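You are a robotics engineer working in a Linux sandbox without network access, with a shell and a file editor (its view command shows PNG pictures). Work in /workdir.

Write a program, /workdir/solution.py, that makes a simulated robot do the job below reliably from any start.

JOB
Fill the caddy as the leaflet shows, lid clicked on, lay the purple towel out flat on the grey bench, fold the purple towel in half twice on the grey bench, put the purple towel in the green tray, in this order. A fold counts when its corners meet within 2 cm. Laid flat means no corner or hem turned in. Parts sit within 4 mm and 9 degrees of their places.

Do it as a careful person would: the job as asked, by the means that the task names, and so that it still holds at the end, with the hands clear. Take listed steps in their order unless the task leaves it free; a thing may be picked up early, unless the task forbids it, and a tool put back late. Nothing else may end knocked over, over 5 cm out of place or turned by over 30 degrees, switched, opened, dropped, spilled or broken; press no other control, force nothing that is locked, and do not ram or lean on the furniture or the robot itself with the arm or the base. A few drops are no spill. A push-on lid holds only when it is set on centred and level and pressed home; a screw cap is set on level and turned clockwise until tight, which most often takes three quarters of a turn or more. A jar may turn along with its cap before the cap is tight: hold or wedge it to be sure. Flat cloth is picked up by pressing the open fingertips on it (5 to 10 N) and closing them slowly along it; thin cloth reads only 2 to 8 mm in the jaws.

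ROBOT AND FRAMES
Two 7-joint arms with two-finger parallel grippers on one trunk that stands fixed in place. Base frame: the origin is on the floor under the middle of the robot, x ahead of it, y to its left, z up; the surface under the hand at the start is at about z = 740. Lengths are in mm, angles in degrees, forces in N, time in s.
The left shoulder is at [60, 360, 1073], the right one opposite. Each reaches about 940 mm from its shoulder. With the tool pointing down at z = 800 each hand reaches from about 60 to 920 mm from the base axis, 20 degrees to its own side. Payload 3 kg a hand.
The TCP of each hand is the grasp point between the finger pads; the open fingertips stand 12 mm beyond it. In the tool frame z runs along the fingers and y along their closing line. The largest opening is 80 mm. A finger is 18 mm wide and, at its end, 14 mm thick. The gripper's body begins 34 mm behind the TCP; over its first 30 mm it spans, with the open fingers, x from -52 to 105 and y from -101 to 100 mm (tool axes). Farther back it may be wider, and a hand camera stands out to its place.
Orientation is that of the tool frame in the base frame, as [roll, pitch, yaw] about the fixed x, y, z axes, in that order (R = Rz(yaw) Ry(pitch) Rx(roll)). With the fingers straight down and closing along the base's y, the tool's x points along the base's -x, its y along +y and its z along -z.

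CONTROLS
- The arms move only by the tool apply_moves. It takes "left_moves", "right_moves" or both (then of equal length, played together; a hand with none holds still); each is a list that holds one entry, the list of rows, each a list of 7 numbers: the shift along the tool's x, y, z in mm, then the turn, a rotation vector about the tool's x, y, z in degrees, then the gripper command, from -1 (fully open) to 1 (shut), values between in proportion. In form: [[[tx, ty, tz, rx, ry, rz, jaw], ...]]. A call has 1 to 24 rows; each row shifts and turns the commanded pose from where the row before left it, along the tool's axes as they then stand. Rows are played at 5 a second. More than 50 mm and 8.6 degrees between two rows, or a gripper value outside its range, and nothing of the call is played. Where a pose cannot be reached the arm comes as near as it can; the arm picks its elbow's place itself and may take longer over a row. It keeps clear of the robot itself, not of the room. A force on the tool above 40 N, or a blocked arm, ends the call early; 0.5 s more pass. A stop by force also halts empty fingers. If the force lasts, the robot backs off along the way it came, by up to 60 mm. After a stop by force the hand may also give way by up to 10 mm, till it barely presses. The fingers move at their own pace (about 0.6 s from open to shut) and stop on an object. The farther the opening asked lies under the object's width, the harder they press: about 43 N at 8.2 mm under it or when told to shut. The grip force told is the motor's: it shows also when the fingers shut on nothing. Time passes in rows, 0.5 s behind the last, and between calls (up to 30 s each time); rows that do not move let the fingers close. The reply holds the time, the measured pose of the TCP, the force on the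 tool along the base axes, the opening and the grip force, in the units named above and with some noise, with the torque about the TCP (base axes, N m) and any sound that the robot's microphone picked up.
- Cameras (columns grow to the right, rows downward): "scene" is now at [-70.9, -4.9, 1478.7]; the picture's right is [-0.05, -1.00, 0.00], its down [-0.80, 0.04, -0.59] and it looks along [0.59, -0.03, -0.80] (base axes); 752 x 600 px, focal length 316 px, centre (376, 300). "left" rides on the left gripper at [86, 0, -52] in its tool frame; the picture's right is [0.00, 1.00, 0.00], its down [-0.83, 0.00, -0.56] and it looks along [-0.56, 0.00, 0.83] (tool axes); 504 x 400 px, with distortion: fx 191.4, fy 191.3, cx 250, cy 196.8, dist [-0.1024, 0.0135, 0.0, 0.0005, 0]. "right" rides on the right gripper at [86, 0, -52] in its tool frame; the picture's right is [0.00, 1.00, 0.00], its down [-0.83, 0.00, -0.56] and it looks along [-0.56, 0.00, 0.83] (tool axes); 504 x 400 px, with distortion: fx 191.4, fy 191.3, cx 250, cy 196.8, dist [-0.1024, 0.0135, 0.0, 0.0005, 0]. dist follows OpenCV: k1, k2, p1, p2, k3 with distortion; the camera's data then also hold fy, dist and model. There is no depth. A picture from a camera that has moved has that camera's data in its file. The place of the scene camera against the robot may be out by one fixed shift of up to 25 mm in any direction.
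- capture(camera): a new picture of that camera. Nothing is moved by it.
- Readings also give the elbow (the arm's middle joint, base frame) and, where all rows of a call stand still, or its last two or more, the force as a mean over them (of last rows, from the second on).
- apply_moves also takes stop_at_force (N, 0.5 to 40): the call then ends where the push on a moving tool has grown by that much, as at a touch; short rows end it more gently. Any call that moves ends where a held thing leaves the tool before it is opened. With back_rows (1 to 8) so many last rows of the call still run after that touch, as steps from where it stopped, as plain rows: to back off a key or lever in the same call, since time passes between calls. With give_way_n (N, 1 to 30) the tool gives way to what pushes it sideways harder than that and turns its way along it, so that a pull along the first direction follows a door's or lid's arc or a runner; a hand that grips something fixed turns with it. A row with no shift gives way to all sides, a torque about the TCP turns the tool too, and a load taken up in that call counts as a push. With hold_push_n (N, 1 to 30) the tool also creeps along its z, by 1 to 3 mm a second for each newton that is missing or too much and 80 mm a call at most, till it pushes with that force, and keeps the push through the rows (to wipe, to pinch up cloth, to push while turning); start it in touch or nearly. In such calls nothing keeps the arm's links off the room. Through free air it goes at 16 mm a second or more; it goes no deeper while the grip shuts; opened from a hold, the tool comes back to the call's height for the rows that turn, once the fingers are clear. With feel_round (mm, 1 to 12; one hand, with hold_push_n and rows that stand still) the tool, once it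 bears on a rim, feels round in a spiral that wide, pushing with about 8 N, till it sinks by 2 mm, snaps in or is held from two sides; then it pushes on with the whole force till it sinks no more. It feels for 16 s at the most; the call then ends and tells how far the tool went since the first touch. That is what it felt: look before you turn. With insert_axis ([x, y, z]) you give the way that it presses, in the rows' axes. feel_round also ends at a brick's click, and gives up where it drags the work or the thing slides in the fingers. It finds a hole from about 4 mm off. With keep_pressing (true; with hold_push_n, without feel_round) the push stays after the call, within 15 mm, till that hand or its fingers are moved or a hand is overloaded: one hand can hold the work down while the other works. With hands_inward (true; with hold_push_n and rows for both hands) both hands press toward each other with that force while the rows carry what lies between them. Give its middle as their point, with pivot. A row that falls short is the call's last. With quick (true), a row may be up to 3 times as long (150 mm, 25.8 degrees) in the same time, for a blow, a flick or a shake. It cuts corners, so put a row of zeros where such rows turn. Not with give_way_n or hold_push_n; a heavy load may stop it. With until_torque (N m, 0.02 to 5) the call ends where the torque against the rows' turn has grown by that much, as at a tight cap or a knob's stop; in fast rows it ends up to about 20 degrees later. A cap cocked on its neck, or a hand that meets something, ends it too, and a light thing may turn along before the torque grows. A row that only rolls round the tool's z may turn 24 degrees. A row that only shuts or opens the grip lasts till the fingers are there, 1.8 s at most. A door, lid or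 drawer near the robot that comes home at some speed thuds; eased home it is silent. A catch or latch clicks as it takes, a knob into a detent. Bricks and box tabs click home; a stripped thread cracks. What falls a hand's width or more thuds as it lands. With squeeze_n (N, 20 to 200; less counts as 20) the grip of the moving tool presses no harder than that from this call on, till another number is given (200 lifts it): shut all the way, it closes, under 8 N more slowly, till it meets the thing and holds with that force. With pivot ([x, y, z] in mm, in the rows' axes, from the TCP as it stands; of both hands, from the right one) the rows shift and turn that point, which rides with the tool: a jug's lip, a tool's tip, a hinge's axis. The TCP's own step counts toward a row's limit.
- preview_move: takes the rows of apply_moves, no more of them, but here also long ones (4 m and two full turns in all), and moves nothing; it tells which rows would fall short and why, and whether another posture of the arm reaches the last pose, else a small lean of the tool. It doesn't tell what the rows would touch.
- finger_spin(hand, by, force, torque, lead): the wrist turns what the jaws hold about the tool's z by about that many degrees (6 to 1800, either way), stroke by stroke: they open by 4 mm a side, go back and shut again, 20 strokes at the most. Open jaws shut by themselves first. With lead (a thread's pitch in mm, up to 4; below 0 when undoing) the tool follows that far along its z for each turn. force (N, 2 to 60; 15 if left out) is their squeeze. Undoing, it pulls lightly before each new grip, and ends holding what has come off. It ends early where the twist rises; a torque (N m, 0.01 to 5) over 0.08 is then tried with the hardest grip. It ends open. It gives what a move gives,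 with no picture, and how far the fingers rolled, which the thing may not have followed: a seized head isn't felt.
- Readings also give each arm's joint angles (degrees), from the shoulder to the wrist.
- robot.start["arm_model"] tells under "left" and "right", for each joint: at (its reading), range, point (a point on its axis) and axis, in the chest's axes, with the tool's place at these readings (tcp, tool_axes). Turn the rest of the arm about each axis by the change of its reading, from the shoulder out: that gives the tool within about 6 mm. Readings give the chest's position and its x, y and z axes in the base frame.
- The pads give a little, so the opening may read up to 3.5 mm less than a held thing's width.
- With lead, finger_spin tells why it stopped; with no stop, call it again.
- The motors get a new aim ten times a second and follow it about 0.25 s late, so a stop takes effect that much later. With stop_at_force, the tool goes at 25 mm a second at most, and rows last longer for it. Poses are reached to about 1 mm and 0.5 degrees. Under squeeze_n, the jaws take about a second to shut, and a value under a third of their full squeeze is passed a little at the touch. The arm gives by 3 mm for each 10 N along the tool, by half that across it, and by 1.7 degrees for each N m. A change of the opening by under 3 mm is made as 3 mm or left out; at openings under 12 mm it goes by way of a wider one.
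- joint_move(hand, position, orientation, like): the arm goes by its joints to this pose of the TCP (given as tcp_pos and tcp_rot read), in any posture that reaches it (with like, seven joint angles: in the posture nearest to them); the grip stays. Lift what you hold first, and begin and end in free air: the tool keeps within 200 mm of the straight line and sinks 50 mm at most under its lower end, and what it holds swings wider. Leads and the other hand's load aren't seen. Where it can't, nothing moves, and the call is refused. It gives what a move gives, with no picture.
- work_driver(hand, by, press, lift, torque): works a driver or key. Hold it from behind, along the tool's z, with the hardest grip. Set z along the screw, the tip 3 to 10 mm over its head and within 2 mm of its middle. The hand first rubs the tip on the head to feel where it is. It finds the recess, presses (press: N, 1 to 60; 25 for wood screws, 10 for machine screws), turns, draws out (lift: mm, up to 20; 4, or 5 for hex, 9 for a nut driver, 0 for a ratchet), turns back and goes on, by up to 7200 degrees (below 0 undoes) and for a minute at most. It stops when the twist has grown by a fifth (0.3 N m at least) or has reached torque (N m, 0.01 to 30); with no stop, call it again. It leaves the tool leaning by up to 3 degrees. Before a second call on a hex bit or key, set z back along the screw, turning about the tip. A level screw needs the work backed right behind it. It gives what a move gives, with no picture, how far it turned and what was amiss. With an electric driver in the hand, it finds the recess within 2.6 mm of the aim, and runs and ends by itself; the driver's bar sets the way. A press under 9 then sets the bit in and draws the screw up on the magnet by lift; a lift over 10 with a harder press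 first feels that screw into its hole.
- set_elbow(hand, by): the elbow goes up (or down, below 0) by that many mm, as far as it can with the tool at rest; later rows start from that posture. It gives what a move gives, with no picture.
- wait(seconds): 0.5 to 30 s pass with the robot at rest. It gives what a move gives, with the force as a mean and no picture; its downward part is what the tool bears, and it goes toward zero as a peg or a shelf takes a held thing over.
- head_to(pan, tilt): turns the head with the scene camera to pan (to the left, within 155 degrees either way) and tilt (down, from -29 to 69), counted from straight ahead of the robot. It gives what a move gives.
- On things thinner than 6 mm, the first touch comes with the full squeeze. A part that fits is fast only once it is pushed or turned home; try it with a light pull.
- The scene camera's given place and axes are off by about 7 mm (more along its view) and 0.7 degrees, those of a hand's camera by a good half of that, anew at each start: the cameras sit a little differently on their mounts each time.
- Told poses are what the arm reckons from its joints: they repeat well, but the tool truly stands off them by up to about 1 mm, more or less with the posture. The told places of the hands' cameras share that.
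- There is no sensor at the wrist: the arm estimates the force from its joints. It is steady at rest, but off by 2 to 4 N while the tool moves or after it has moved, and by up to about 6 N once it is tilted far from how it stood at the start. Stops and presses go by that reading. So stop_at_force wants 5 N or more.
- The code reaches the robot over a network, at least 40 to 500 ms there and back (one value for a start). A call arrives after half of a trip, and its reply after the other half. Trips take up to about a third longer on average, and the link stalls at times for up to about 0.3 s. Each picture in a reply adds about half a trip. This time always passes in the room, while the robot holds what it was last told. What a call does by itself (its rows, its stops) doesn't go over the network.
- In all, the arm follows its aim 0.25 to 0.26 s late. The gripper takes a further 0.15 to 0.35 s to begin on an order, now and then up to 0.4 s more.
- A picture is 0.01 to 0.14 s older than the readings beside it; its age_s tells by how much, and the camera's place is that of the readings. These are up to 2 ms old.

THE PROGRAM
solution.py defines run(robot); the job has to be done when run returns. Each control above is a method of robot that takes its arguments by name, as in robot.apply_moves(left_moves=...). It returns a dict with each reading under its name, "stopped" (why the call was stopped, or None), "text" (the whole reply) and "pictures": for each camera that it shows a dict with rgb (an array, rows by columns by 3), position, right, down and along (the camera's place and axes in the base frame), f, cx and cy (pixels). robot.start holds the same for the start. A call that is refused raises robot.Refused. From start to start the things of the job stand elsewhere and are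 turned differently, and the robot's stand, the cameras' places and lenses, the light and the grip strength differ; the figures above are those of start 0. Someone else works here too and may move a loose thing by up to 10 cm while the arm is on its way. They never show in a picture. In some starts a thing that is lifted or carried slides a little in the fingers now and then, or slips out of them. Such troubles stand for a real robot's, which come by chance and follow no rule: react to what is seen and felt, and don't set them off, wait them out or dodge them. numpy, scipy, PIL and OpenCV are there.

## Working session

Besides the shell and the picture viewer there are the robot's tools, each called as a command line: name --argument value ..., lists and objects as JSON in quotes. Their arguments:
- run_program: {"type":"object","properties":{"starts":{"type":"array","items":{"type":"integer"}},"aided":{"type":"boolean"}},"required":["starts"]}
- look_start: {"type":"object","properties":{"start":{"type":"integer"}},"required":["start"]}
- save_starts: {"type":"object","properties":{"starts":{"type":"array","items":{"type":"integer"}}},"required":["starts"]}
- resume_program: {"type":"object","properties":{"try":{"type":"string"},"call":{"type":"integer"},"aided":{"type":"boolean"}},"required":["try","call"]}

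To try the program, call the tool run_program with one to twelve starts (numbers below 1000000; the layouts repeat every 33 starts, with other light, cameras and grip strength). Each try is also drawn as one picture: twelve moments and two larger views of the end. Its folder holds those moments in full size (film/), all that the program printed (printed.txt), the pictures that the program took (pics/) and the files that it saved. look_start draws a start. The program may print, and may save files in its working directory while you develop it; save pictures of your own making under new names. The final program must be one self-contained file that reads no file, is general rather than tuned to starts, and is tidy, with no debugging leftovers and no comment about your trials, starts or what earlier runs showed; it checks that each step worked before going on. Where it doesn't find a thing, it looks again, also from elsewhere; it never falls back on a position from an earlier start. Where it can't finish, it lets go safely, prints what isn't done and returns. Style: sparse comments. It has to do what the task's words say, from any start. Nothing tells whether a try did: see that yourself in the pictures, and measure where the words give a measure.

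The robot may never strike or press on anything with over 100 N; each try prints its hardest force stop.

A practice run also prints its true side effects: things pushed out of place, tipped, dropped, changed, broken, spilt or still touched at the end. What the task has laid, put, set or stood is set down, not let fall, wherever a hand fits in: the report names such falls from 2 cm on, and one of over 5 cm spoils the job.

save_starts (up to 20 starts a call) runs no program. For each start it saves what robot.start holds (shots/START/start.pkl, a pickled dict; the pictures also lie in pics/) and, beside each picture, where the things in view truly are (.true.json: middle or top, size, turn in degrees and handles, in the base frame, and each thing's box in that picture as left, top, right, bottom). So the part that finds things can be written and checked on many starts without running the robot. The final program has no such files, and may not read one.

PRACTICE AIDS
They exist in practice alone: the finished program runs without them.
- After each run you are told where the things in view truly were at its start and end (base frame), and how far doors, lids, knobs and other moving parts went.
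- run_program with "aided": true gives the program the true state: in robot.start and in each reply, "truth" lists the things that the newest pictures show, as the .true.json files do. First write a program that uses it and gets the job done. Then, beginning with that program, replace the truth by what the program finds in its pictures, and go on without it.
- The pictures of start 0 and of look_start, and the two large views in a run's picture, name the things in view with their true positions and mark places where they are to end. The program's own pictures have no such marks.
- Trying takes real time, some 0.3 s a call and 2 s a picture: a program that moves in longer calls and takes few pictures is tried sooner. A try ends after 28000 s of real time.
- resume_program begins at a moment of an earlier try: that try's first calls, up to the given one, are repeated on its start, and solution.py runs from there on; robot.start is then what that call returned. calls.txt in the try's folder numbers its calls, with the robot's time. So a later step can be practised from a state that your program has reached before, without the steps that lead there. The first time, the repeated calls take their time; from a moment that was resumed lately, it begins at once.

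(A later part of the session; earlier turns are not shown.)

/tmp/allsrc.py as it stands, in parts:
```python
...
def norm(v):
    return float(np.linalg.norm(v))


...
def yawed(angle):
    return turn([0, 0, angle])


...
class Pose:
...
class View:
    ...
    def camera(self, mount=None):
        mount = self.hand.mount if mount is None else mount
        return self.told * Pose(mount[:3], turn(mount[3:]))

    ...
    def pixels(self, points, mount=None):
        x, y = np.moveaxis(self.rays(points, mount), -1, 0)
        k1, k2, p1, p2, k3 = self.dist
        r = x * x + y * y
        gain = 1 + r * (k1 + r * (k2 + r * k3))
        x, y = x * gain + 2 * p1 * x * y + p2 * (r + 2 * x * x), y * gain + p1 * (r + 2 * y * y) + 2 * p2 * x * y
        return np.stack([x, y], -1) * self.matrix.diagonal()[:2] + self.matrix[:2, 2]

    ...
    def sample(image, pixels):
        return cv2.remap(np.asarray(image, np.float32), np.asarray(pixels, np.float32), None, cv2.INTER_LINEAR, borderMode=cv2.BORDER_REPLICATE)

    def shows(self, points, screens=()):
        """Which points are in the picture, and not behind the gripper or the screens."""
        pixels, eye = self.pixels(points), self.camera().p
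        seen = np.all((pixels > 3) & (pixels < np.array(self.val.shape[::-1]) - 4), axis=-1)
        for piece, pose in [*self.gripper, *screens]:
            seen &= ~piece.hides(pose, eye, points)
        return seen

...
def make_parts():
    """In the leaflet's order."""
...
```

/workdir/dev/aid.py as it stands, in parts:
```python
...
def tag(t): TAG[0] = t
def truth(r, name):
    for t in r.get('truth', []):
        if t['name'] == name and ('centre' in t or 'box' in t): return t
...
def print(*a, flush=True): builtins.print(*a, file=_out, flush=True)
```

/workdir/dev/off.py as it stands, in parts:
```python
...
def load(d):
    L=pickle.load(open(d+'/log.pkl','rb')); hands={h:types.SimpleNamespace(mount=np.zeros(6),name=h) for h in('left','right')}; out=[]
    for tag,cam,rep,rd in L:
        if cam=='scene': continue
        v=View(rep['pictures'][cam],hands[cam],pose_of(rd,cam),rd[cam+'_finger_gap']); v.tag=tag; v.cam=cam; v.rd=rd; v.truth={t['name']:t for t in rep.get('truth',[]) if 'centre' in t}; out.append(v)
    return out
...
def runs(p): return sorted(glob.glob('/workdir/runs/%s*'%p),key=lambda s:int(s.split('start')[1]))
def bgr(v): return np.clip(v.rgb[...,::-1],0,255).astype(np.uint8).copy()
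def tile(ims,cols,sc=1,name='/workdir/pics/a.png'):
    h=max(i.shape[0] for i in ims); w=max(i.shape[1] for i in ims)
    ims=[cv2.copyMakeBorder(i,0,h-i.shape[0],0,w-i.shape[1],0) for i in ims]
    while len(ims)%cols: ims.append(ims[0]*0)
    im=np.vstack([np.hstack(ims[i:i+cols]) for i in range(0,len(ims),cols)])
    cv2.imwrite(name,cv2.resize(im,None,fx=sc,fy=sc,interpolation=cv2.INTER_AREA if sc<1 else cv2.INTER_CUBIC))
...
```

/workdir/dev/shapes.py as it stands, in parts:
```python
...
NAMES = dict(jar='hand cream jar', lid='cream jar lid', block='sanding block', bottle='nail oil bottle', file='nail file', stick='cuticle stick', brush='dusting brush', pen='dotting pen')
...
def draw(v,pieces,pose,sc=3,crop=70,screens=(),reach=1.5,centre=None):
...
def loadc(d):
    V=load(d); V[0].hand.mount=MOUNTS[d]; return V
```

```bash
cd /workdir && grep -E '^>>|^   |STOP' runs/019_start4/out.txt | cut -c1-200 | head -150; ls runs/019_start4 runs/019_start4/pics | head -60; ls start0/pics
```

```text
>> MOUNT [ 1.5  1.   3.9  0.5 -0.  -0.1] [ 557.6 -252.9  748.5]
>> CLOSE jar True 0.65 err [-0. -0.  1.] tilt 0.0/0 true miss [-85.    8.  -16.5]
>> PLAN jar right 2 ('42/0', '14/0', 40, array([ 0.,  0., 27.]))
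   measure 2 0.50 [ 0.  -0.1  0.5] tilt 0.1
   measure 1 0.38 [-0.2 -0.5  0.3] tilt 0.1
   caddy True [ 0.5 -0.1 -0.2 -0.1 -0.2 -0.3]
>> INHAND jar 0.17 foot [-1.5 -0.1  0.1] turn [ 0.  -1.4  0. ]
#32 jar put_in apply {'stop_at_force': 6} t=44.1 STOP | r p[538.2, -181.4, 791.9] f[0, 0, 1] gap 38.8 gf 42 q[8, 25, 11, 134, -14, 21, 16] e-316 real 67
   ! stopped in row 7 (right hand): the force on the tool changed by as much as was asked
   caddy True [-0.4 -0.1 -0.   0.1  0.1  0.2]
>> CLOSE jar True 0.64 err [-0.7  0.5  0.9] tilt 0.2/0 true miss [ 1.  -1.  -0.5]
>> CLOSE lid True 0.88 err [ 0.1 -0.   1. ] tilt 0.0/0 true miss [-150.   -32.   -45.2]
>> PLAN lid right 11 ('108/21', '14/21', 42, array([ 0. ,  0. , 16.5]))
   measure 2 0.76 [-0.2  0.1  0.4] tilt 0.0
   measure 1 0.67 [-0.5  0.5 -0. ] tilt 0.0
   caddy True [ 0.7 -0.7 -0.8 -0.  -0.1  0. ]
>> INHAND lid 0.46 foot [-0.6 -0.7 -0.4] turn [ 0.1 -0.1  0. ]
#52 lid put_in apply {'stop_at_force': 6} t=70.2 STOP | r p[538.9, -182.0, 814.2] f[0, -1, 1] gap 41.1 gf 42 q[5, 30, 15, 117, -6, 56, 9] e-317 real 108
   ! stopped in row 6 (right hand): the force on the tool changed by as much as was asked
   ! heard: snap
   caddy True [ 0.6  0.4  0.8  0.   0.1 -0.4]
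>> CLOSE lid True 0.95 err [-0.3 -0.1  0.7] tilt 0.2/0 true miss [ 2.   0.  -0.2]
>> CLOSE block True 0.88 err [0.6 0.2 0.8] tilt 0.0/0 yaw 0.1 true miss [-226.  173.  -16.]
>> PLAN block right 8 ('36/0', '0/0', 70, array([ 0.,  0., 26.]))
   measure 2 0.88 [-0.   0.  -0.1] tilt 0.0
   measure 1 0.87 [ 0.   0.2 -0.3] tilt 0.0
   caddy True [ 0.1  0.1  0.9  0.1  0.2 -0.2]
>> INHAND block 0.17 foot [-5.5  0.5  3.3] turn [-0.2 -1.  -0. ]
#76 block let_go apply  t=100.6 STOP | r p[539.8, -316.5, 788.6] f[1, -1, 2] gap 79.7 gf 0 q[-6, 23, 9, 140, -12, 19, 15] e-367 real 167
   ! stopped in row 3 (right hand): the force on the tool passed its limit at 40 N (the readings are from after the stop)
   caddy True [ 0.6  0.1 -0.2 -0.  -0.   0.3]
>> CLOSE block True 0.95 err [-0.1 -0.8  1. ] tilt 0.1/0 yaw 0.3 true miss [0. 0. 0.]
>> CLOSE bottle True 0.92 err [ 0.7  0.2 -0.2] tilt 0.1/0 yaw -0.9 true miss [-95.   9. -16.]
>> PLAN bottle right 2 ('-1/0', '-45/0', 15, array([ 0.,  0., 58.]))
   measure 2 0.78 [-0.   0.1  0. ] tilt 0.1
   measure 1 0.68 [-0.   0.2  0. ] tilt 0.1
   caddy True [-0.5 -0.2 -0.9 -0.  -0.3 -0.5]
>> INHAND bottle 0.54 foot [-0.6 -0.7 -0.7] turn [0.2 0.2 0.8]
#93 bottle put_in apply {'stop_at_force': 6} t=121.1 STOP | r p[539.1, -240.2, 821.5] f[0, -1, 0] gap 14.5 gf 42 q[5, 18, 8, 138, -6, 24, 65] e-333 real 204
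   ! stopped in row 7 (right hand): the force on the tool changed by as much as was asked
   caddy True [-0.5  0.5  0.2  0.   0.2  0.4]
>> CLOSE bottle True 0.67 err [-0.3 -0.5  0.3] tilt 0.0/0 yaw -1.8 true miss [0. 1. 0.]
>> CLOSE stick True 0.90 err [-1.2 -1.2  0.3] tilt 3.3/3 true miss [-270.  -89.   -2.]
>> PLAN stick right 16 ('75/25', '0/21', 5, array([  0. ,   0. , 106.5]))
   measure 2 0.85 [0.9 0.3 0. ] tilt 3.4
   measure 1 0.76 [ 0.8 -0.1 -0. ] tilt 3.8
>> INHAND stick 0.80 foot [-1.   0.6 -0.1] turn [-0.1 -0.4 -0.1]
   caddy True [ 0.6 -0.4  0.3 -0.1 -0.   0.1]
>> INHAND stick 0.61 foot [ 0.1 -1.6 -0.1] turn [0.5 0.  0.2]
   caddy True [-0.2  0.   0.   0.1  0.   0.1]
>> CLOSE stick True 0.64 err [ 0.3 -0.6  0.6] tilt 2.3/3 true miss [0. 3. 0.]
>> CLOSE file True 0.79 err [-0.1 -0.7  0.7] tilt 1.0/2 yaw 1.3 true miss [-271.  -100.    -2.2]
>> PLAN file right 10 ('1/11', '0/12', 18, array([ 0. ,  0. , 95.6]))
   measure 2 0.81 [ 0.6  0.3 -0.3] tilt 1.5
   measure 1 0.82 [-0.2  0.5 -0. ] tilt 1.2
>> INHAND file 0.52 foot [-3.6  0.7  2. ] turn [-0.2 -2.1 -0. ]
   caddy True [-0.1 -0.2  0.5 -0.  -0.1 -0.1]
>> INHAND file 0.46 foot [-3.2  0.1 -0.9] turn [ 0.  -1.2 -0. ]
#136 file put_in apply {'stop_at_force': 6} t=176.4 STOP | r p[587.0, -175.4, 872.5] f[0, 0, -1] gap 14.1 gf 42 q[2, 26, 17, 114, -3, 56, 21] e-329 real 294
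   ! stopped in row 6 (right hand): the force on the tool changed by as much as was asked
#143 file put_in apply {'stop_at_force': 6} t=182.5 STOP | r p[588.6, -176.3, 872.3] f[0, 0, 1] gap 14.1 gf 43 q[2, 26, 17, 113, -3, 57, 21] e-328 real 306
   ! stopped in row 5 (right hand): the force on the tool changed by as much as was asked
#146 file put_in apply {'stop_at_force': 6} t=185.6 STOP | r p[585.0, -176.3, 872.4] f[1, -1, 1] gap 14.1 gf 42 q[2, 26, 17, 114, -3, 56, 21] e-328 real 312
   ! stopped in row 5 (right hand): the force on the tool changed by as much as was asked
#150 file put_in apply {'stop_at_force': 6} t=189.6 STOP | r p[587.7, -174.5, 872.6] f[1, 0, 1] gap 14.1 gf 42 q[2, 26, 16, 113, -3, 56, 21] e-327 real 321
   ! stopped in row 6 (right hand): the force on the tool changed by as much as was asked
#153 file put_in apply {'stop_at_force': 6} t=192.7 STOP | r p[586.8, -177.3, 872.5] f[1, 0, 1] gap 14.1 gf 41 q[2, 26, 16, 114, -3, 56, 20] e-328 real 327
   ! stopped in row 5 (right hand): the force on the tool changed by as much as was asked
   caddy True [-0.5  0.  -0.5 -0.   0.   0.2]
>> CLOSE file True 0.83 err [ 1.4 -1.4  0.8] tilt 1.9/0 yaw -0.5 true miss [ 0.  -1.  -0.2]
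>> CLOSE brush True 0.87 err [ 0.7 -0.2 -2.6] tilt 0.1/0 true miss [-127.    -6.   -13.5]
>> PLAN brush right 1 ('0/0', '29/0', 33, array([ 0.,  0., 66.]))
   measure 2 0.76 [0.  0.1 0.1] tilt 0.0
   measure 1 0.70 [0.  0.2 0.1] tilt 0.1
   caddy True [ 0.6  0.4 -0.2  0.1  0.1  0. ]
>> INHAND brush 0.33 foot [-0.2 -0.2 -0.5] turn [-0.1 -0.4  0. ]
   caddy True [-0.   0.   0.2 -0.1 -0.  -0. ]
>> CLOSE brush True 0.91 err [ 0.  -0.1 -1.9] tilt 0.0/0 true miss [-1.   0.   2.5]
>> CLOSE pen True 0.59 err [-2.1 -1.6 -0.1] tilt 0.4/0 true miss [-269.   -83.    -1.5]
>> PLAN pen right 8 ('-14/22', '-120/21', 8, array([ 0. ,  0. , 84.5]))
   measure 2 0.53 [ 1.3  0.6 -0. ] tilt 1.6
   measure 1 0.39 [ 0.3  1.4 -0. ] tilt 0.1
>> INHAND pen 0.43 foot [-2.9 -0.1 -1.5] turn [-0.3 -1.2 -0.1]
   caddy True [-1.1 -1.3 -0.2  0.1  0.   0.1]
>> INHAND pen 0.33 foot [-1.9  0.2 -1. ] turn [ 0.  -0.5  0. ]
#197 pen put_in apply {'stop_at_force': 6} t=249.3 STOP | r p[587.3, -268.8, 836.7] f[0, 1, 0] gap 6.5 gf 42 q[-6, 20, 17, 135, 51, 16, 81] e-355 real 430
   ! stopped in row 11 (right hand): the force on the tool changed by as much as was asked
   caddy True [ 1.   1.1 -0.4 -0.1 -0.   0. ]
>> CLOSE pen False 0.30 err [-0.4 -0.3 -0.5] tilt 0.1/0 true miss [ 0.  -1.   0.5]
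   caddy True [-0.6 -0.9  0.2  0.1 -0.1 -0.3]
   caddy True [-0.1  0.5  0.2 -0.   0.   0.2]
   caddy True [-0.  -0.5 -0.2  0.   0.  -0.3]
   caddy True [-0.5 -0.9 -0.   0.  -0.1  0.3]
>> CLOSE pen False 0.04 err [  58.8 -132.8  -61.1] tilt 89.6/0 true miss [ 0.  -1.   0.5]
   caddy True [ 2.5  1.1  0.1 -0.   0.1  0.1]
>> TROUBLE pen find the pen is not to be seen
>> TROUBLE pen install the pen is not to be seen
   caddy True [-1.8  0.3 -0.2  0.  -0.1 -0.2]
   caddy True [-0.   0.2  0.1 -0.1  0.   0.1]
   caddy True [-0.2 -0.6  0.   0.   0.  -0.3]
   caddy True [-0.3 -0.3  0.   0.  -0.1  0.2]
>> CLOSE pen False 0.03 err [  59.1 -132.9  -61.3] tilt 89.8/0 true miss [ 0.  -1.   0.5]
   caddy True [ 0.8  0.5 -0.  -0.   0.  -0.1]
>> CLOSE pen False 0.08 err [ 25.2 -57.9  -3.7] tilt 0.0/0 true miss [ 0.  -1.   0.5]
>> TROUBLE pen find the pen is not to be seen
>> TROUBLE pen install the pen is not to be seen
>> LEFT OVER ['the pen is not to be seen']
>> END jar (array([ 1. ,  0. , -0.5]), 0, -119.0)
>> END lid (array([ 1. ,  0. , -0.2]), 0, 175.0)
>> END block (array([-1., -1.,  0.]), 0, -90.0)
>> END bottle (array([-1.,  0.,  0.]), 0, -91.0)
>> END stick (array([-1.,  2.,  0.]), 3, -166.0)
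>> END file (array([ 0. , -1. , -0.2]), 0, -90.0)
>> END brush (array([-1. , -1. ,  2.5]), 0, 89.0)
>> END pen (array([ 0. , -1. ,  0.5]), 0, 164.0)
runs/019_start4:
calls.txt
film
film.png
log.pkl
out.txt
pics
printed.txt
solution.py

runs/019_start4/pics:
000_left.json
000_left.png
000_right.json
000_right.png
000_scene.json
000_scene.png
003_right.json
003_right.png
006_right.json
006_right.png
009_right.json
009_right.png
011_right.json
011_right.png
014_right.json
014_right.png
016_right.json
016_right.png
019_right.json
019_right.png
022_right.json
022_right.png
032_right.json
032_right.png
044_right.json
044_right.png
046_right.json
046_right.png
050_right.json
050_right.png
057_right.json
057_right.png
070_right.json
070_right.png
072_right.json
072_right.png
076_right.json
076_right.png
086_right.json
086_right.png
096_right.json
096_right.png
099_right.json
099_right.png
102_right.json
102_right.png
109_right.json
109_right.png
118_right.json
000_left.json
000_left.png
000_right.json
000_right.png
000_scene.json
000_scene.png
```

View /workdir/runs/019_start4/film.png

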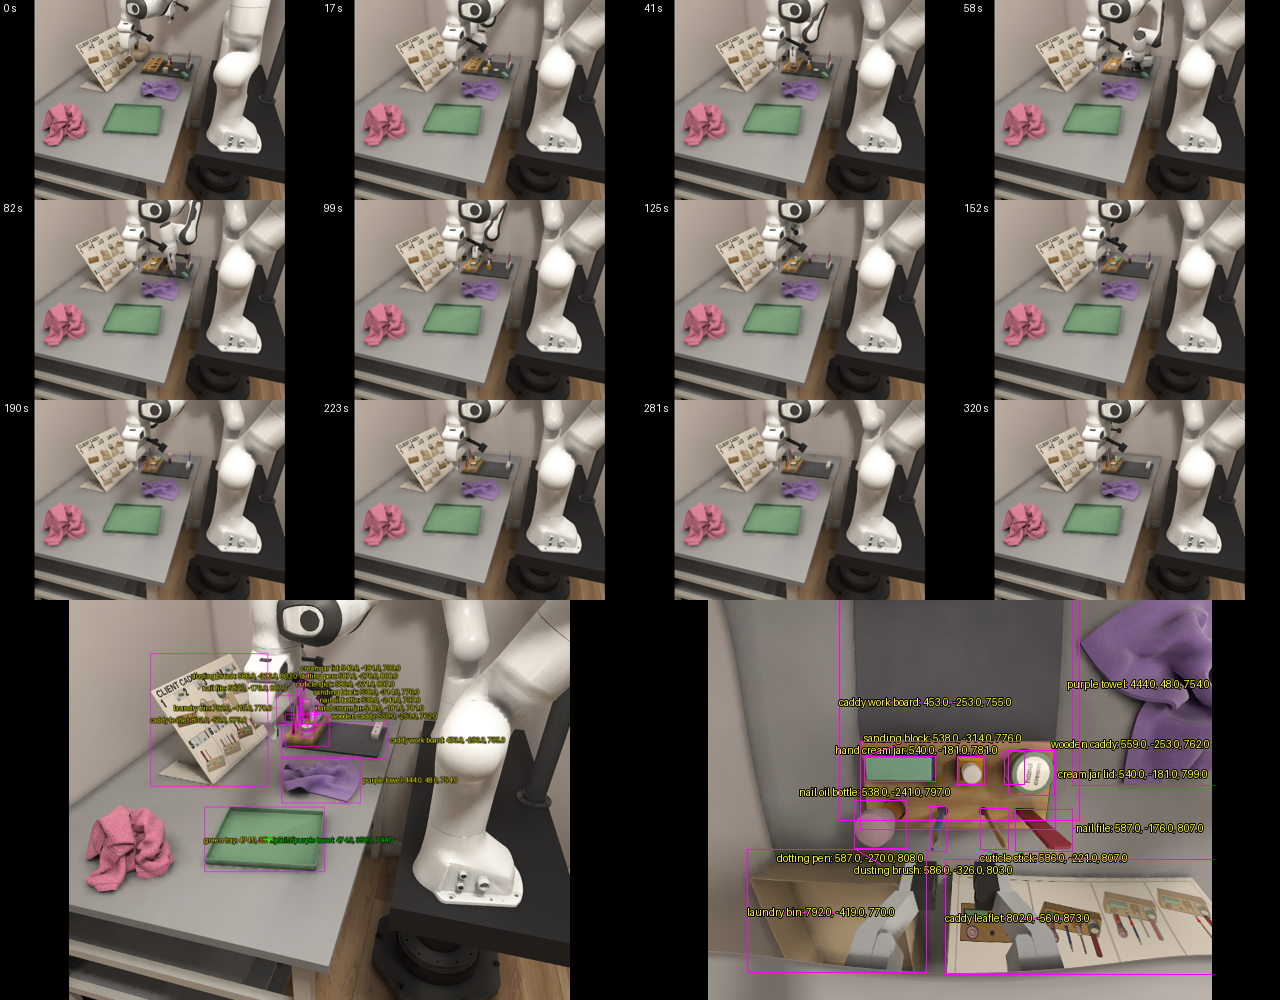

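```bash
cd /workdir && cat runs/019_start4/out.txt | sed -n 95,125p | cut -c1-220; cat shots/4/pics/000_scene.true.json 2>/dev/null | python3 -c "
import json,sys
d=json.load(sys.stdin)
for t in (d if isinstance(d,list) else d.get('things',d)): print(str(t)[:420])"
```

```text
#83 bottle pick_up apply  t=108.8  | r p[444.3, -231.6, 838.1] f[0, 0, 0] gap 25.7 gf 0 q[0, 6, 17, 155, -5, 19, 24] e-335 real 179
   measure 2 0.78 [-0.   0.1  0. ] tilt 0.1
   measure 1 0.68 [-0.   0.2  0. ] tilt 0.1
#85 bottle pick_up apply {'stop_at_force': 8} t=111.4  | r p[444.2, -231.4, 805.4] f[-1, -1, 1] gap 25.7 gf 0 q[2, 12, 14, 154, -12, 14, 29] e-335 real 184
#86 bottle pick_up apply  t=112.1  | r p[444.3, -231.5, 805.5] f[-1, -1, 1] gap 25.7 gf 0 q[2, 12, 14, 154, -12, 14, 29] e-334 real 186
#87 bottle pick_up apply  t=113.5  | r p[444.3, -231.5, 805.6] f[0, -1, 0] gap 14.5 gf 42 q[2, 12, 14, 154, -12, 14, 28] e-334 real 188
#88 bottle pick_up apply  t=114.5  | r p[444.5, -231.7, 827.8] f[0, 0, 0] gap 14.5 gf 43 q[0, 8, 16, 155, -7, 18, 26] e-335 real 190
#89 bottle put_in apply  t=116.9  | r p[539.7, -240.6, 840.5] f[-1, 0, 1] gap 14.5 gf 42 q[4, 16, 9, 139, -5, 26, 63] e-335 real 195
   caddy True [-0.5 -0.2 -0.9 -0.  -0.3 -0.5]
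>> INHAND bottle 0.54 foot [-0.6 -0.7 -0.7] turn [0.2 0.2 0.8]
#91 bottle put_in apply  t=118.0  | r p[538.6, -241.1, 839.3] f[0, -1, 1] gap 14.5 gf 42 q[4, 16, 9, 139, -5, 26, 64] e-335 real 198
#92 bottle put_in apply  t=118.8  | r p[538.7, -241.0, 839.4] f[0, -1, 0] gap 14.5 gf 42 q[4, 16, 9, 139, -5, 26, 64] e-335 real 200
#93 bottle put_in apply {'stop_at_force': 6} t=121.1 STOP | r p[539.1, -240.2, 821.5] f[0, -1, 0] gap 14.5 gf 42 q[5, 18, 8, 138, -6, 24, 65] e-333 real 204
   ! stopped in row 7 (right hand): the force on the tool changed by as much as was asked
#94 bottle let_go apply  t=122.9  | r p[539.0, -240.2, 821.5] f[0, -1, 0] gap 26.5 gf 0 q[5, 18, 8, 138, -6, 24, 65] e-333 real 206
#95 bottle let_go apply  t=123.8  | r p[539.0, -240.3, 861.4] f[0, 0, -1] gap 26.5 gf 0 q[4, 12, 9, 139, -4, 29, 63] e-336 real 207
#96 bottle close_look apply  t=125.4  | r p[589.8, -293.0, 911.0] f[0, 0, 1] gap 26.5 gf 0 q[-3, 14, 8, 124, 10, 50, 44] e-356 real 209
   caddy True [-0.5  0.5  0.2  0.   0.2  0.4]
>> CLOSE bottle True 0.67 err [-0.3 -0.5  0.3] tilt 0.0/0 yaw -1.8 true miss [0. 1. 0.]
#98 stick close_look apply  t=128.7  | r p[417.8, -277.2, 852.3] f[2, -1, 2] gap 26.5 gf 0 q[-2, 13, 13, 137, 4, 65, 8] e-349 real 214
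>> CLOSE stick True 0.90 err [-1.2 -1.2  0.3] tilt 3.3/3 true miss [-270.  -89.   -2.]
>> PLAN stick right 16 ('75/25', '0/21', 5, array([  0. ,   0. , 106.5]))
#100 stick pick_up apply  t=133.6  | r p[417.7, -277.3, 852.4] f[2, -1, 2] gap 16.5 gf 0 q[-2, 13, 13, 137, 4, 65, 8] e-349 real 223
#101 stick pick_up apply  t=136.6  | r p[314.9, -310.6, 886.6] f[0, 0, 2] gap 16.5 gf 0 q[6, -22, 17, 172, -21, 45, -37] e-341 real 226
   measure 2 0.85 [0.9 0.3 0. ] tilt 3.4
   measure 1 0.76 [ 0.8 -0.1 -0. ] tilt 3.8
#103 stick pick_up apply  t=137.6  | r p[315.1, -310.5, 886.6] f[0, 0, 2] gap 16.5 gf 0 q[6, -22, 17, 172, -21, 44, -37] e-341 real 228
#104 stick pick_up apply {'stop_at_force': 8} t=139.4  | r p[315.1, -310.3, 855.5] f[-1, 0, 1] gap 16.5 gf 0 q[2, -15, 19, 172, -28, 38, -30] e-334 real 230
#105 stick pick_up apply  t=140.1  | r p[315.2, -310.5, 856.4] f[-1, 1, 0] gap 16.5 gf 0 q[3, -15, 19, 172, -27, 38, -31] e-334 real 231
#106 stick pick_up apply  t=141.5  | r p[315.2, -310.5, 856.5] f[-1, 1, 0] gap 4.1 gf 42 q[3, -15, 19, 172, -27, 38, -31] e-334 real 233
#107 stick pick_up apply  t=142.6  | r p[314.8, -310.9, 900.6] f[0, 0, 0] gap 4.1 gf 42 q[7, -26, 18, 172, -18, 47, -39] e-343 real 235
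{'name': 'hand cream jar', 'centre': [453.0, -173.0, 765.0], 'size': [40.0, 40.0, 35.0], 'yaw': -90.0, 'tilt': 0, 'foot_top_z': [748.0, 783.0], 'box': [384, 201, 402, 222]}
{'name': 'nail oil bottle', 'centre': [444.0, -232.0, 781.0], 'size': [25.0, 25.0, 66.0], 'yaw': -46.0, 'tilt': 0, 'foot_top_z': [748.0, 814.0], 'box': [396, 180, 411, 210]}
{'name': 'sanding block', 'centre': [313.0, -140.0, 760.0], 'size': [70.0, 24.0, 24.0], 'yaw': -54.0, 'tilt': 0, 'foot_top_z': [748.0, 772.0], 'box': [440, 215, 465, 239]}
{'name': 'nail file', 'centre': [316.0, -275.0, 805.0], 'size': [18.0, 4.0, 110.0], 'yaw': -90.0, 'tilt': 2, 'foot_top_z': [750.0, 860.0], 'box': [459, 160, 466, 199]}
{'name': 'cuticle stick', 'centre': [317.0, -312.0, 805.0], 'size': [5.0, 5.0, 110.0], 'yaw': -90.0, 'tilt': 3, 'foot_top_z': [750.0, 860.0], 'box': [463, 155, 468, 192]}
{'name': 'dotting pen', 'centre': [318.0, -352.0, 806.0], 'size': [8.0, 8.0, 111.0], 'yaw': -90.0, 'tilt': 0, 'foot_top_z': [750.0, 861.0], 'box': [465, 152, 469, 186]}
{'name': 'dusting brush', 'centre': [460.0, -331.0, 787.0], 'size': [34.0, 34.0, 78.0], 'yaw': 59.0, 'tilt': 0, 'foot_top_z': [748.0, 826.0], 'box': [400, 159, 414, 192]}
{'name': 'cream jar lid', 'centre': [388.0, -213.0, 754.0], 'size': [42.0, 42.0, 12.0], 'yaw': -90.0, 'tilt': 0, 'foot_top_z': [748.0, 760.0], 'box': [416, 205, 434, 218]}
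{'name': 'purple towel', 'centre': [444.0, 48.0, 754.0], 'corners': [[325.0, 146.0, 743.0], [390.0, -109.0, 743.0], [557.0, -28.0, 746.0], [489.0, 153.0, 758.0]], 'top_z': 782.0, 'own_corners': [[460.0, 60.0, 743.0], [557.0, -28.0, 746.0], [390.0, -109.0, 743.0], [325.0, 146.0, 743.0]], 'lies_open': 0.48, 'box': [319, 235, 437, 304]}
{'name': 'grey bench', 'top': [648.0, 52.0, 740.0], 'size': [1190.0, 790.0], 'yaw': -90.0}
{'name': 'green tray', 'top': [474.0, 350.0, 744.0], 'size': [204.0, 244.0], 'yaw': -80.0}
{'name': 'caddy work board', 'centre': [453.0, -253.0, 755.0], 'size': [240.0, 330.0, 30.0], 'yaw': -90.0, 'tilt': 0, 'foot_top_z': [740.0, 770.0], 'box': [319, 182, 478, 236]}
{'name': 'wooden caddy', 'centre': [558.0, -253.0, 762.0], 'size': [210.0, 100.0, 28.0], 'yaw': -90.0, 'tilt': 0, 'foot_top_z': [748.0, 776.0], 'box': [324, 170, 390, 219]}
{'name': 'green tray', 'centre': [474.0, 350.0, 749.0], 'size': [210.0, 250.0, 18.0], 'yaw': -80.0, 'tilt': 0, 'foot_top_z': [740.0, 758.0], 'box': [203, 310, 383, 407]}
{'name': 'caddy leaflet', 'centre': [802.0, -56.0, 873.0], 'size': [420.0, 193.0, 265.0], 'yaw': -94.0, 'tilt': 0, 'foot_top_z': [740.0, 1005.0], 'box': [122, 80, 308, 279]}
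```

```bash
cd /workdir/dev && cat > w1.py <<'EOF'
from shapes import *
V=load('/workdir/runs/019_start4'); V[0].hand.mount=np.array([1.5,1,3.9,.5,0,-.1])
for i,v in enumerate(V): print(i,v.tag, v.tool.p, [ (t['centre'],t['tilt']) for n,t in v.truth.items() if n==NAMES.get(v.tag.split()[0])])
EOF
python3 w1.py
```

```text
0 find_caddy [ 455.4 -310.3  994. ] []
1 survey [ 424.3 -232.6  944.9] []
2 calibrate [ 560.8 -274.1  890.6] []
3 calibrate [ 592.9 -254.3  891.1] []
4 calibrate [ 560.8 -234.3  890.7] []
5 calibrate [ 561.1 -254.3  890.6] []
6 jar close_look [ 526.  -174.5  819.4] [([453.0, -173.0, 765.0], 0)]
7 jar pick_up [ 452.6 -173.9  807.8] [([453.0, -173.0, 765.0], 0)]
8 jar put_in [ 537.9 -182.1  810. ] [([539.0, -182.0, 800.0], 0)]
9 jar close_look [ 610.  -163.7  865.9] [([539.0, -182.0, 781.0], 0)]
10 lid close_look [ 458.5 -195.1  840.1] [([388.0, -213.0, 754.0], 0)]
11 lid pick_up [ 387.6 -212.8  788.4] [([388.0, -213.0, 754.0], 0)]
12 lid put_in [ 538.2 -182.3  824.1] [([538.0, -183.0, 812.0], 0)]
13 lid close_look [ 612.5 -163.9  863.8] [([541.0, -181.0, 799.0], 0)]
14 block close_look [ 384.5 -121.3  806.4] [([313.0, -140.0, 760.0], 0)]
15 block pick_up [ 315.5 -139.3  793.8] [([313.0, -140.0, 760.0], 0)]
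16 block put_in [ 539.2 -314.6  806. ] [([539.0, -315.0, 791.0], 0)]
17 block close_look [ 611.8 -316.1  826.3] [([539.0, -313.0, 776.0], 0)]
18 bottle close_look [ 517.1 -234.   850. ] [([444.0, -232.0, 781.0], 0)]
19 bottle pick_up [ 444.3 -231.6  838.1] [([444.0, -232.0, 781.0], 0)]
20 bottle put_in [ 539.7 -240.6  840.5] [([540.0, -241.0, 816.0], 0)]
21 bottle close_look [ 589.8 -293.   911. ] [([539.0, -240.0, 797.0], 0)]
22 stick close_look [ 417.8 -277.2  852.3] [([317.0, -312.0, 805.0], 3)]
23 stick pick_up [ 314.9 -310.6  886.6] [([317.0, -312.0, 805.0], 3)]
24 stick put_in [ 314.8 -310.9  900.6] [([316.0, -312.0, 849.0], 3)]
25 stick put_in [ 585.9 -222.9  889.2] [([587.0, -223.0, 837.0], 0)]
26 stick close_look [ 597.5 -185.7  881.9] [([587.0, -220.0, 807.0], 3)]
27 file close_look [ 417.5 -238.   852.5] [([316.0, -275.0, 805.0], 2)]
28 file pick_up [ 314.5 -274.8  885.8] [([316.0, -275.0, 805.0], 2)]
29 file put_in [ 314.7 -274.9  890.1] [([315.0, -276.0, 848.0], 3)]
30 file put_in [ 587.4 -175.   880.2] [([586.0, -175.0, 839.0], 1)]
31 file close_look [ 601.3 -142.1  890.7] [([587.0, -176.0, 807.0], 0)]
32 brush close_look [ 532.7 -332.2  856.3] [([460.0, -331.0, 787.0], 0)]
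33 brush pick_up [ 460.  -331.5  844.7] [([460.0, -331.0, 787.0], 0)]
34 brush put_in [ 586.2 -325.4  848.5] [([586.0, -325.0, 822.0], 1)]
35 brush close_look [ 650.4 -290.6  992.4] [([586.0, -325.0, 803.0], 0)]
36 pen close_look [ 417.4 -316.5  852.9] [([318.0, -352.0, 806.0], 0)]
37 pen pick_up [ 314.6 -354.3  887.6] [([318.0, -352.0, 806.0], 0)]
38 pen put_in [ 317.3 -353.4  880. ] [([318.0, -354.0, 851.0], 0)]
39 pen put_in [ 588.3 -268.1  867.2] [([588.0, -270.0, 838.0], 1)]
40 pen close_look [ 596.5 -236.5  890.3] [([587.0, -270.0, 808.0], 0)]
41 pen find [ 452.3 -292.   950.3] [([587.0, -270.0, 808.0], 0)]
42 pen find [ 512.8 -172.8  951.1] [([587.0, -270.0, 808.0], 0)]
43 pen find [ 611.9 -253.8  950.1] [([587.0, -270.0, 808.0], 0)]
44 pen find [ 422.8 -131.8  950.4] [([587.0, -270.0, 808.0], 0)]
45 pen find [513.5  17.4 950.2] [([587.0, -270.0, 808.0], 0)]
46 pen close_look [ 718.9 -403.7  915.4] [([587.0, -270.0, 808.0], 0)]
47 pen find [ 491.5 -362.7  950.6] [([587.0, -270.0, 808.0], 0)]
48 pen find [ 452.7 -293.   950.8] [([587.0, -270.0, 808.0], 0)]
49 pen find [ 513.7 -172.9  950. ] [([587.0, -270.0, 808.0], 0)]
50 pen find [ 613.2 -254.6  950.4] [([587.0, -270.0, 808.0], 0)]
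51 pen find [ 424.1 -132.9  949.9] [([587.0, -270.0, 808.0], 0)]
52 pen find [514.5  16.7 950.4] [([587.0, -270.0, 808.0], 0)]
53 pen close_look [ 719.7 -402.5  915.9] [([587.0, -270.0, 808.0], 0)]
54 pen find [ 492.8 -363.1  950.5] [([587.0, -270.0, 808.0], 0)]
55 pen close_look [ 623.3 -291.8  915.3] [([587.0, -270.0, 808.0], 0)]Traceback (most recent call last):
  File "/workdir/dev/w1.py", line 3, in <module>
    for i,v in enumerate(V): print(i,v.tag, v.tool.p, [ (t['centre'],t['tilt']) for n,t in v.truth.items() if n==NAMES.get(v.tag.split()[0])])
                                                                                                                           ~~~~~~~~~~~~~^^^
IndexError: list index out of range
```

```bash
cd /workdir/dev && cat > w2.py <<'EOF'
from shapes import *
V=load('/workdir/runs/019_start4'); V[0].hand.mount=np.array([1.5,1,3.9,.5,0,-.1])
P={p.name:p for p in make_parts()}
ims=[]
for i in (24,25,29,30,38,39,36,40,16):
    v=V[i]; n=v.tag.split()[0]; t=v.truth[NAMES[n]]; p=P[n]
    pose=Pose(np.array(t['centre'])-p.middle,yawed(t['yaw']+90))
    im=draw(v,p.pieces,pose,sc=2,crop=105)
    cv2.putText(im,'%d %s'%(i,v.tag),(4,16),0,.5,(0,255,0),1); ims.append(im)
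tile(ims,3)
EOF
python3 w2.py
```

```text
(no output)
```

View /workdir/pics/a.png

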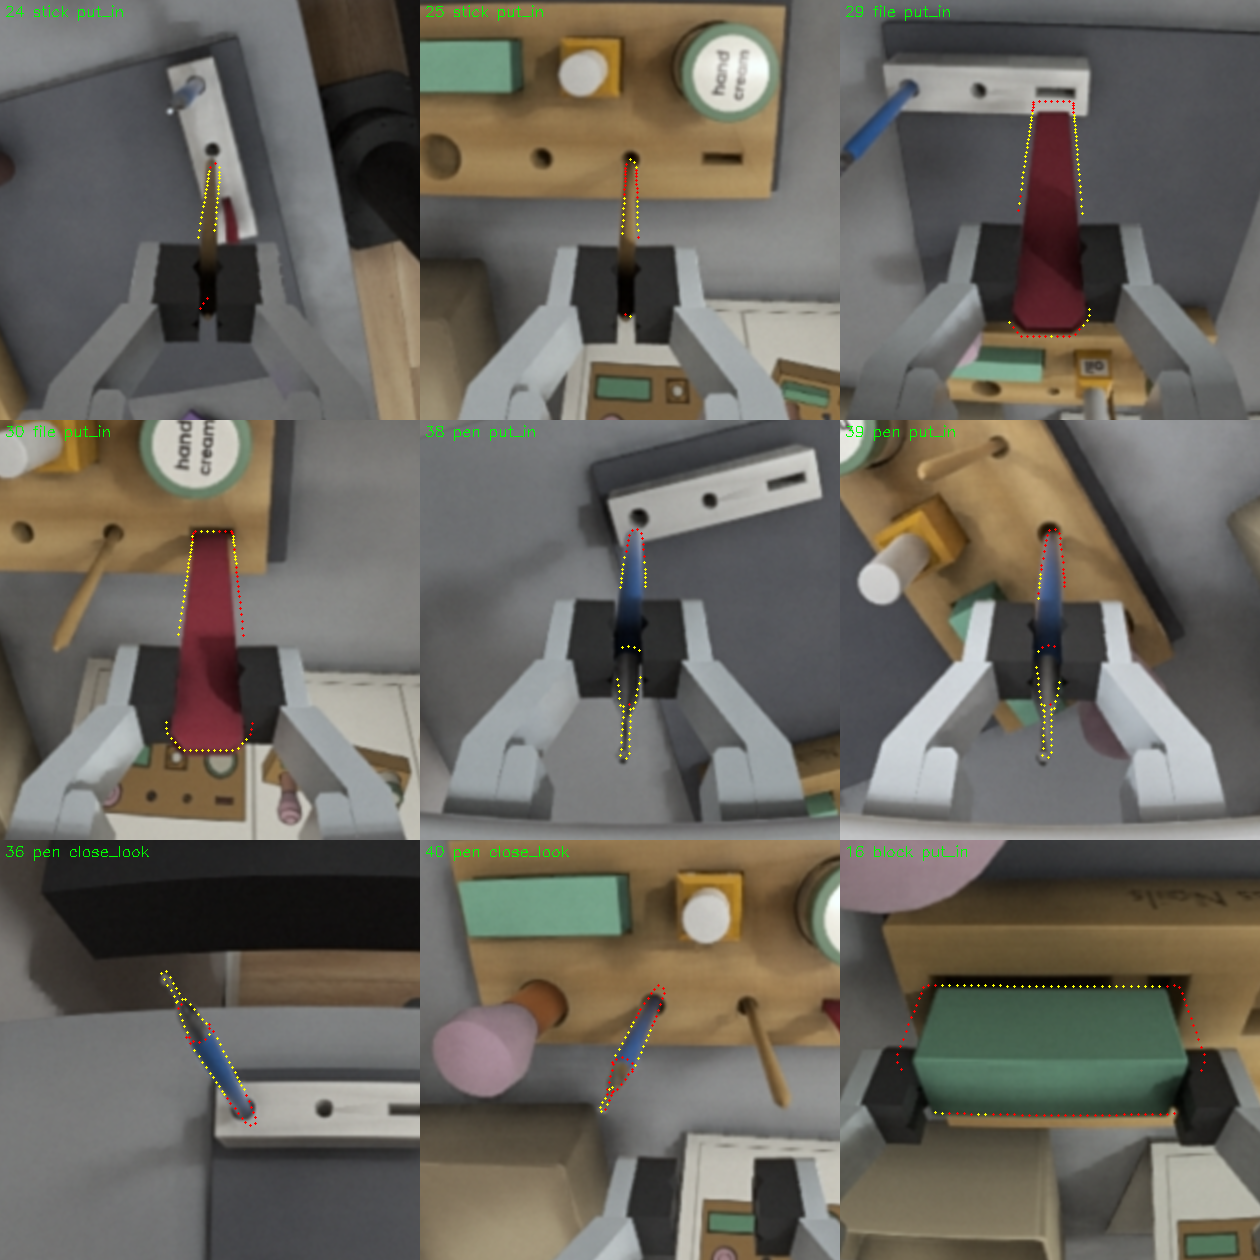

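```bash
cd /workdir && grep -n -E 'block' runs/019_start4/out.txt | cut -c1-200; cat runs/019_start4/printed.txt | tail -30; grep -h -E 'block' runs/018_start1/out.txt | cut -c1-200 | head -20
```

```text
64:#58 block close_look apply  t=80.2  | r p[384.5, -121.3, 806.4] f[1, 0, 1] gap 53.2 gf 0 q[13, 14, 21, 148, -2, 30, 21] e-298 real 128
65:>> CLOSE block True 0.88 err [0.6 0.2 0.8] tilt 0.0/0 yaw 0.1 true miss [-226.  173.  -16.]
66:>> PLAN block right 8 ('36/0', '0/0', 70, array([ 0.,  0., 26.]))
67:#60 block pick_up apply  t=81.9  | r p[386.0, -121.6, 805.7] f[1, 0, 1] gap 80.1 gf 0 q[13, 14, 21, 148, -2, 30, 21] e-297 real 131
68:#61 block pick_up apply  t=83.7  | r p[315.5, -139.3, 793.8] f[1, 1, 0] gap 80.1 gf 0 q[20, 9, 15, 165, -22, 6, 21] e-295 real 134
71:#63 block pick_up apply  t=84.8  | r p[314.1, -139.8, 795.8] f[0, 1, 0] gap 80.1 gf 0 q[20, 8, 16, 166, -21, 7, 20] e-297 real 137
72:#64 block pick_up apply {'stop_at_force': 8} t=86.3  | r p[315.1, -139.8, 771.6] f[-1, 0, 0] gap 80.1 gf 0 q[29, 14, 5, 163, -30, 3, 27] e-277 real 138
73:#65 block pick_up apply  t=87.1  | r p[314.7, -140.0, 773.4] f[1, 0, 0] gap 80.1 gf 0 q[28, 14, 5, 164, -29, 3, 26] e-280 real 139
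74:#66 block pick_up apply  t=88.0  | r p[314.0, -140.1, 774.7] f[0, 0, 1] gap 80.1 gf 0 q[26, 14, 7, 164, -28, 4, 25] e-283 real 141
75:#67 block pick_up apply  t=89.3  | r p[314.1, -140.2, 774.7] f[0, 0, 1] gap 61.9 gf 3 q[26, 14, 8, 164, -28, 4, 25] e-283 real 143
76:#68 block pick_up apply  t=90.3  | r p[314.9, -139.9, 793.7] f[0, 1, 0] gap 61.9 gf 3 q[18, 9, 17, 165, -21, 7, 20] e-297 real 145
77:#69 block put_in apply  t=93.7  | r p[539.2, -314.6, 806.0] f[0, 0, 0] gap 61.7 gf 4 q[-7, 20, 11, 140, -11, 20, 14] e-367 real 151
79:>> INHAND block 0.17 foot [-5.5  0.5  3.3] turn [-0.2 -1.  -0. ]
80:#71 block put_in apply  t=94.8  | r p[539.1, -314.6, 805.9] f[0, 1, 0] gap 61.7 gf 4 q[-7, 20, 11, 140, -10, 21, 14] e-367 real 155
81:#72 block put_in apply  t=95.5  | r p[538.8, -313.6, 808.8] f[0, 1, 0] gap 61.7 gf 4 q[-7, 19, 11, 140, -10, 21, 14] e-365 real 156
82:#73 block put_in apply  t=96.3  | r p[538.7, -313.6, 808.6] f[0, 1, 0] gap 61.7 gf 3 q[-7, 19, 11, 140, -10, 21, 14] e-365 real 157
83:#74 block put_in apply  t=97.3  | r p[538.4, -312.9, 808.6] f[-1, 0, 0] gap 61.7 gf 4 q[-7, 19, 12, 140, -10, 21, 14] e-367 real 159
84:#75 block put_in apply {'stop_at_force': 6} t=99.4  | r p[539.2, -314.6, 789.1] f[0, 0, 4] gap 61.9 gf 4 q[-6, 22, 9, 140, -12, 19, 15] e-365 real 163
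85:#76 block let_go apply  t=100.6 STOP | r p[539.8, -316.5, 788.6] f[1, -1, 2] gap 79.7 gf 0 q[-6, 23, 9, 140, -12, 19, 15] e-367 real 167
87:#77 block let_go apply  t=101.5  | r p[539.4, -316.2, 819.0] f[0, -1, 0] gap 79.7 gf 0 q[-7, 18, 11, 141, -9, 22, 14] e-365 real 168
88:#78 block close_look apply  t=102.9  | r p[611.8, -316.1, 826.3] f[0, 0, 1] gap 79.7 gf 0 q[-8, 29, 12, 117, -6, 48, 10] e-371 real 170
90:>> CLOSE block True 0.95 err [-0.1 -0.8  1. ] tilt 0.1/0 yaw 0.3 true miss [0. 0. 0.]
278:>> END block (array([-1., -1.,  0.]), 0, -90.0)
PLAN block 16.0 pick [-25.  37.  65.] put [ 0. 42.  0.] took 1.0
#62 block apply  t=85.6  | r p[308.4, -187.5, 794.7] f[-1, 0, 1] gap 52.6 gf 0 q[17, 19, 24, 146, -28, 60, -2] e-276 real 177
  TRUE block above [297.0, -214.0, 760.0] yaw -22.0 tilt 0 [748.0, 772.0] inhand [-1.6  0.6 45.1]
#64 block above apply  t=87.0  | r p[308.3, -187.3, 795.1] f[-1, -1, 0] gap 79.6 gf 0 q[17, 19, 24, 146, -28, 60, -2] e-277 real 180
#65 block above apply  t=88.3  | r p[297.6, -214.0, 801.2] f[-1, 1, -1] gap 79.6 gf 0 q[16, 15, 24, 151, -28, 58, -3] e-287 real 182
#66 block above apply  t=89.1  | r p[296.7, -214.2, 801.2] f[-1, 2, 0] gap 79.6 gf 0 q[16, 15, 24, 151, -28, 59, -3] e-286 real 183
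  TRUE block hover [297.0, -214.0, 760.0] yaw -22.0 tilt 0 [748.0, 772.0] inhand [-27.8   0.1  30.4]
#68 block hover apply {'stop_at_force': 8} t=90.9  | r p[297.6, -214.1, 775.8] f[-1, -1, 2] gap 79.6 gf 0 q[17, 20, 22, 149, -32, 56, 0] e-279 real 186
#69 block hover apply  t=91.8  | r p[297.5, -213.9, 776.7] f[-2, 0, 0] gap 79.6 gf 0 q[16, 20, 22, 150, -31, 56, 0] e-280 real 188
#70 block hover apply  t=93.2  | r p[297.5, -213.9, 776.8] f[-2, 0, 0] gap 62.6 gf 4 q[16, 20, 22, 150, -31, 56, 0] e-280 real 191
  TRUE block gripped [298.0, -215.0, 760.0] yaw -22.0 tilt 0 [748.0, 772.0] inhand [-10.6  -0.9  13.1]
#72 block gripped apply  t=94.4  | r p[297.2, -214.0, 808.4] f[0, 0, -2] gap 62.6 gf 3 q[16, 13, 24, 151, -27, 59, -4] e-289 real 195
  TRUE block lifted [297.0, -215.0, 791.0] yaw -22.0 tilt 0 [779.0, 804.0] inhand [-10.8  -0.2  13.7]
#74 block lifted apply  t=98.1  | r p[540.4, -310.7, 810.4] f[0, 1, 1] gap 62.6 gf 3 q[-1, 37, 7, 106, 0, 80, 6] e-357 real 205
  TRUE block over [540.0, -311.0, 794.0] yaw -90.0 tilt 0 [782.0, 806.0] inhand [-10.7  -0.3  12.5]
#76 block over apply {'stop_at_force': 6} t=100.5  | r p[540.7, -311.0, 790.9] f[0, 0, 3] gap 62.6 gf 3 q[-1, 39, 6, 105, -1, 78, 6] e-355 real 211
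  SUNK block [ 2.7  2.  -2. ]
  TRUE block down [538.0, -311.0, 776.0] yaw -90.0 tilt 1 [764.0, 788.0] inhand [-8.   0.  12.9]
#78 block down apply  t=101.5  | r p[540.7, -311.0, 790.8] f[0, 0, 3] gap 62.6 gf 4 q[-1, 39, 6, 105, -1, 78, 6] e-355 real 215
#79 block down apply  t=103.0  | r p[540.6, -311.0, 790.8] f[-1, 1, 1] gap 79.6 gf 0 q[-1, 39, 6, 105, -1, 78, 6] e-355 real 219
```

```bash
cd /workdir/dev && cat > w3.py <<'EOF'
from shapes import *
P={p.name:p for p in make_parts()}
ims=[]
for d in runs('018')+['/workdir/runs/019_start4']:
    if '019' in d: V=load(d); V[0].hand.mount=np.array([1.5,1,3.9,.5,0,-.1])
    else: V=loadc(d)
    k=0
    for v in V:
        t=v.truth.get(NAMES['pen'])
        if not t or v.cam!='right' or t['tilt']>5: continue
        p=P['pen']; pose=Pose(np.array(t['centre'])-p.middle)
        dist=norm(v.camera().p-pose(p.middle))
        pts=pose([[0,0,z] for z in (35,50,65,80)])
        if dist>210 or not v.shows(pts).all(): continue
        px=v.pixels(pts)[None]
        if k%4==0:
            print(d[-12:],v.tag,int(dist),v.sample(v.hue,px)[0].round(),v.sample(v.sat*100,px)[0].round(),v.sample(v.val*100,px)[0].round())
            c=np.round(v.pixels(pose(p.middle))).astype(int); ims.append(cv2.resize(cv2.getRectSubPix(bgr(v),(100,100),tuple(c.tolist())),None,fx=2,fy=2,interpolation=cv2.INTER_CUBIC))
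        k+=1
tile(ims[:30],6)
EOF
python3 w3.py | head -50
```

```text
s/018_start1 block hover 153 [217. 215. 213. 214.] [54. 60. 69. 68.] [24. 24. 26. 31.]
s/018_start3 jar hover 135 [217. 217. 215. 215.] [47. 53. 61. 64.] [26. 26. 25. 27.]
s/018_start6 bottle hover 123 [219. 219. 217. 236.] [33. 48. 59.  9.] [46. 44. 41. 28.]
s/018_start6 pins 186 [218. 216. 216. 218.] [39. 56. 59. 52.] [25. 25. 27. 25.]
s/018_start6 file gripped 147 [217. 215. 215. 215.] [58. 65. 69. 70.] [38. 39. 37. 33.]
s/018_start6 brush gripped 87 [218. 217. 215. 215.] [35. 54. 62. 70.] [46. 42. 43. 43.]
s/018_start6 pen gripped 122 [219. 217. 217. 225.] [34. 45. 51. 49.] [31. 28. 19.  4.]
s/018_start6 pen left 183 [337. 241. 223. 216.] [ 8. 16. 36. 11.] [25. 29. 33. 30.]
s/018_start9 bottle above 145 [218. 215. 215. 216.] [46. 62. 63. 48.] [45. 49. 52. 45.]
s/018_start9 pins 193 [219. 216. 216. 216.] [37. 52. 58. 53.] [39. 38. 40. 37.]
/018_start17 lid above 191 [217. 215. 214. 215.] [56. 64. 65. 57.] [41. 45. 42. 31.]
/018_start17 bottle lifted 123 [217. 216. 216. 215.] [47. 60. 64. 72.] [43. 42. 45. 45.]
/018_start17 stick hover 179 [219. 217. 216. 218.] [39. 48. 57. 49.] [43. 43. 44. 40.]
/018_start17 file hover 185 [216. 216. 217. 216.] [45. 56. 61. 64.] [40. 40. 42. 40.]
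/018_start17 brush lifted 107 [218. 216. 216. 216.] [45. 57. 63. 68.] [52. 51. 53. 51.]
/018_start17 pen lifted 127 [218. 217. 217. 224.] [41. 52. 55. 59.] [36. 35. 22.  6.]
/018_start17 end 208 [258. 228. 218. 218.] [ 9. 26. 53. 53.] [23. 29. 40. 42.]
/018_start20 pins 188 [219. 217. 216. 216.] [34. 50. 57. 48.] [34. 33. 32. 31.]
/018_start20 stick lifted 171 [219. 216. 215. 218.] [43. 58. 63. 41.] [39. 38. 38. 28.]
/018_start20 file lifted 191 [218. 217. 216. 216.] [44. 58. 64. 49.] [47. 46. 51. 43.]
/018_start20 pen above 158 [218. 219. 220. 224.] [10.  8.  7.  5.] [38. 37. 36. 35.]
/018_start20 pen over 131 [221. 219. 217. 216.] [43. 52. 62. 70.] [45. 46. 43. 29.]
s/019_start4 stick close_look 165 [218. 215. 214. 214.] [47. 60. 67. 68.] [44. 45. 51. 53.]
s/019_start4 file pick_up 180 [217. 216. 215. 215.] [52. 62. 66. 69.] [45. 49. 49. 48.]
s/019_start4 pen put_in 121 [217. 216. 216. 220.] [49. 58. 53. 73.] [50. 48. 20.  7.]
s/019_start4  189 [232. 223. 218. 217.] [19. 34. 50. 28.] [32. 39. 46. 39.]
```

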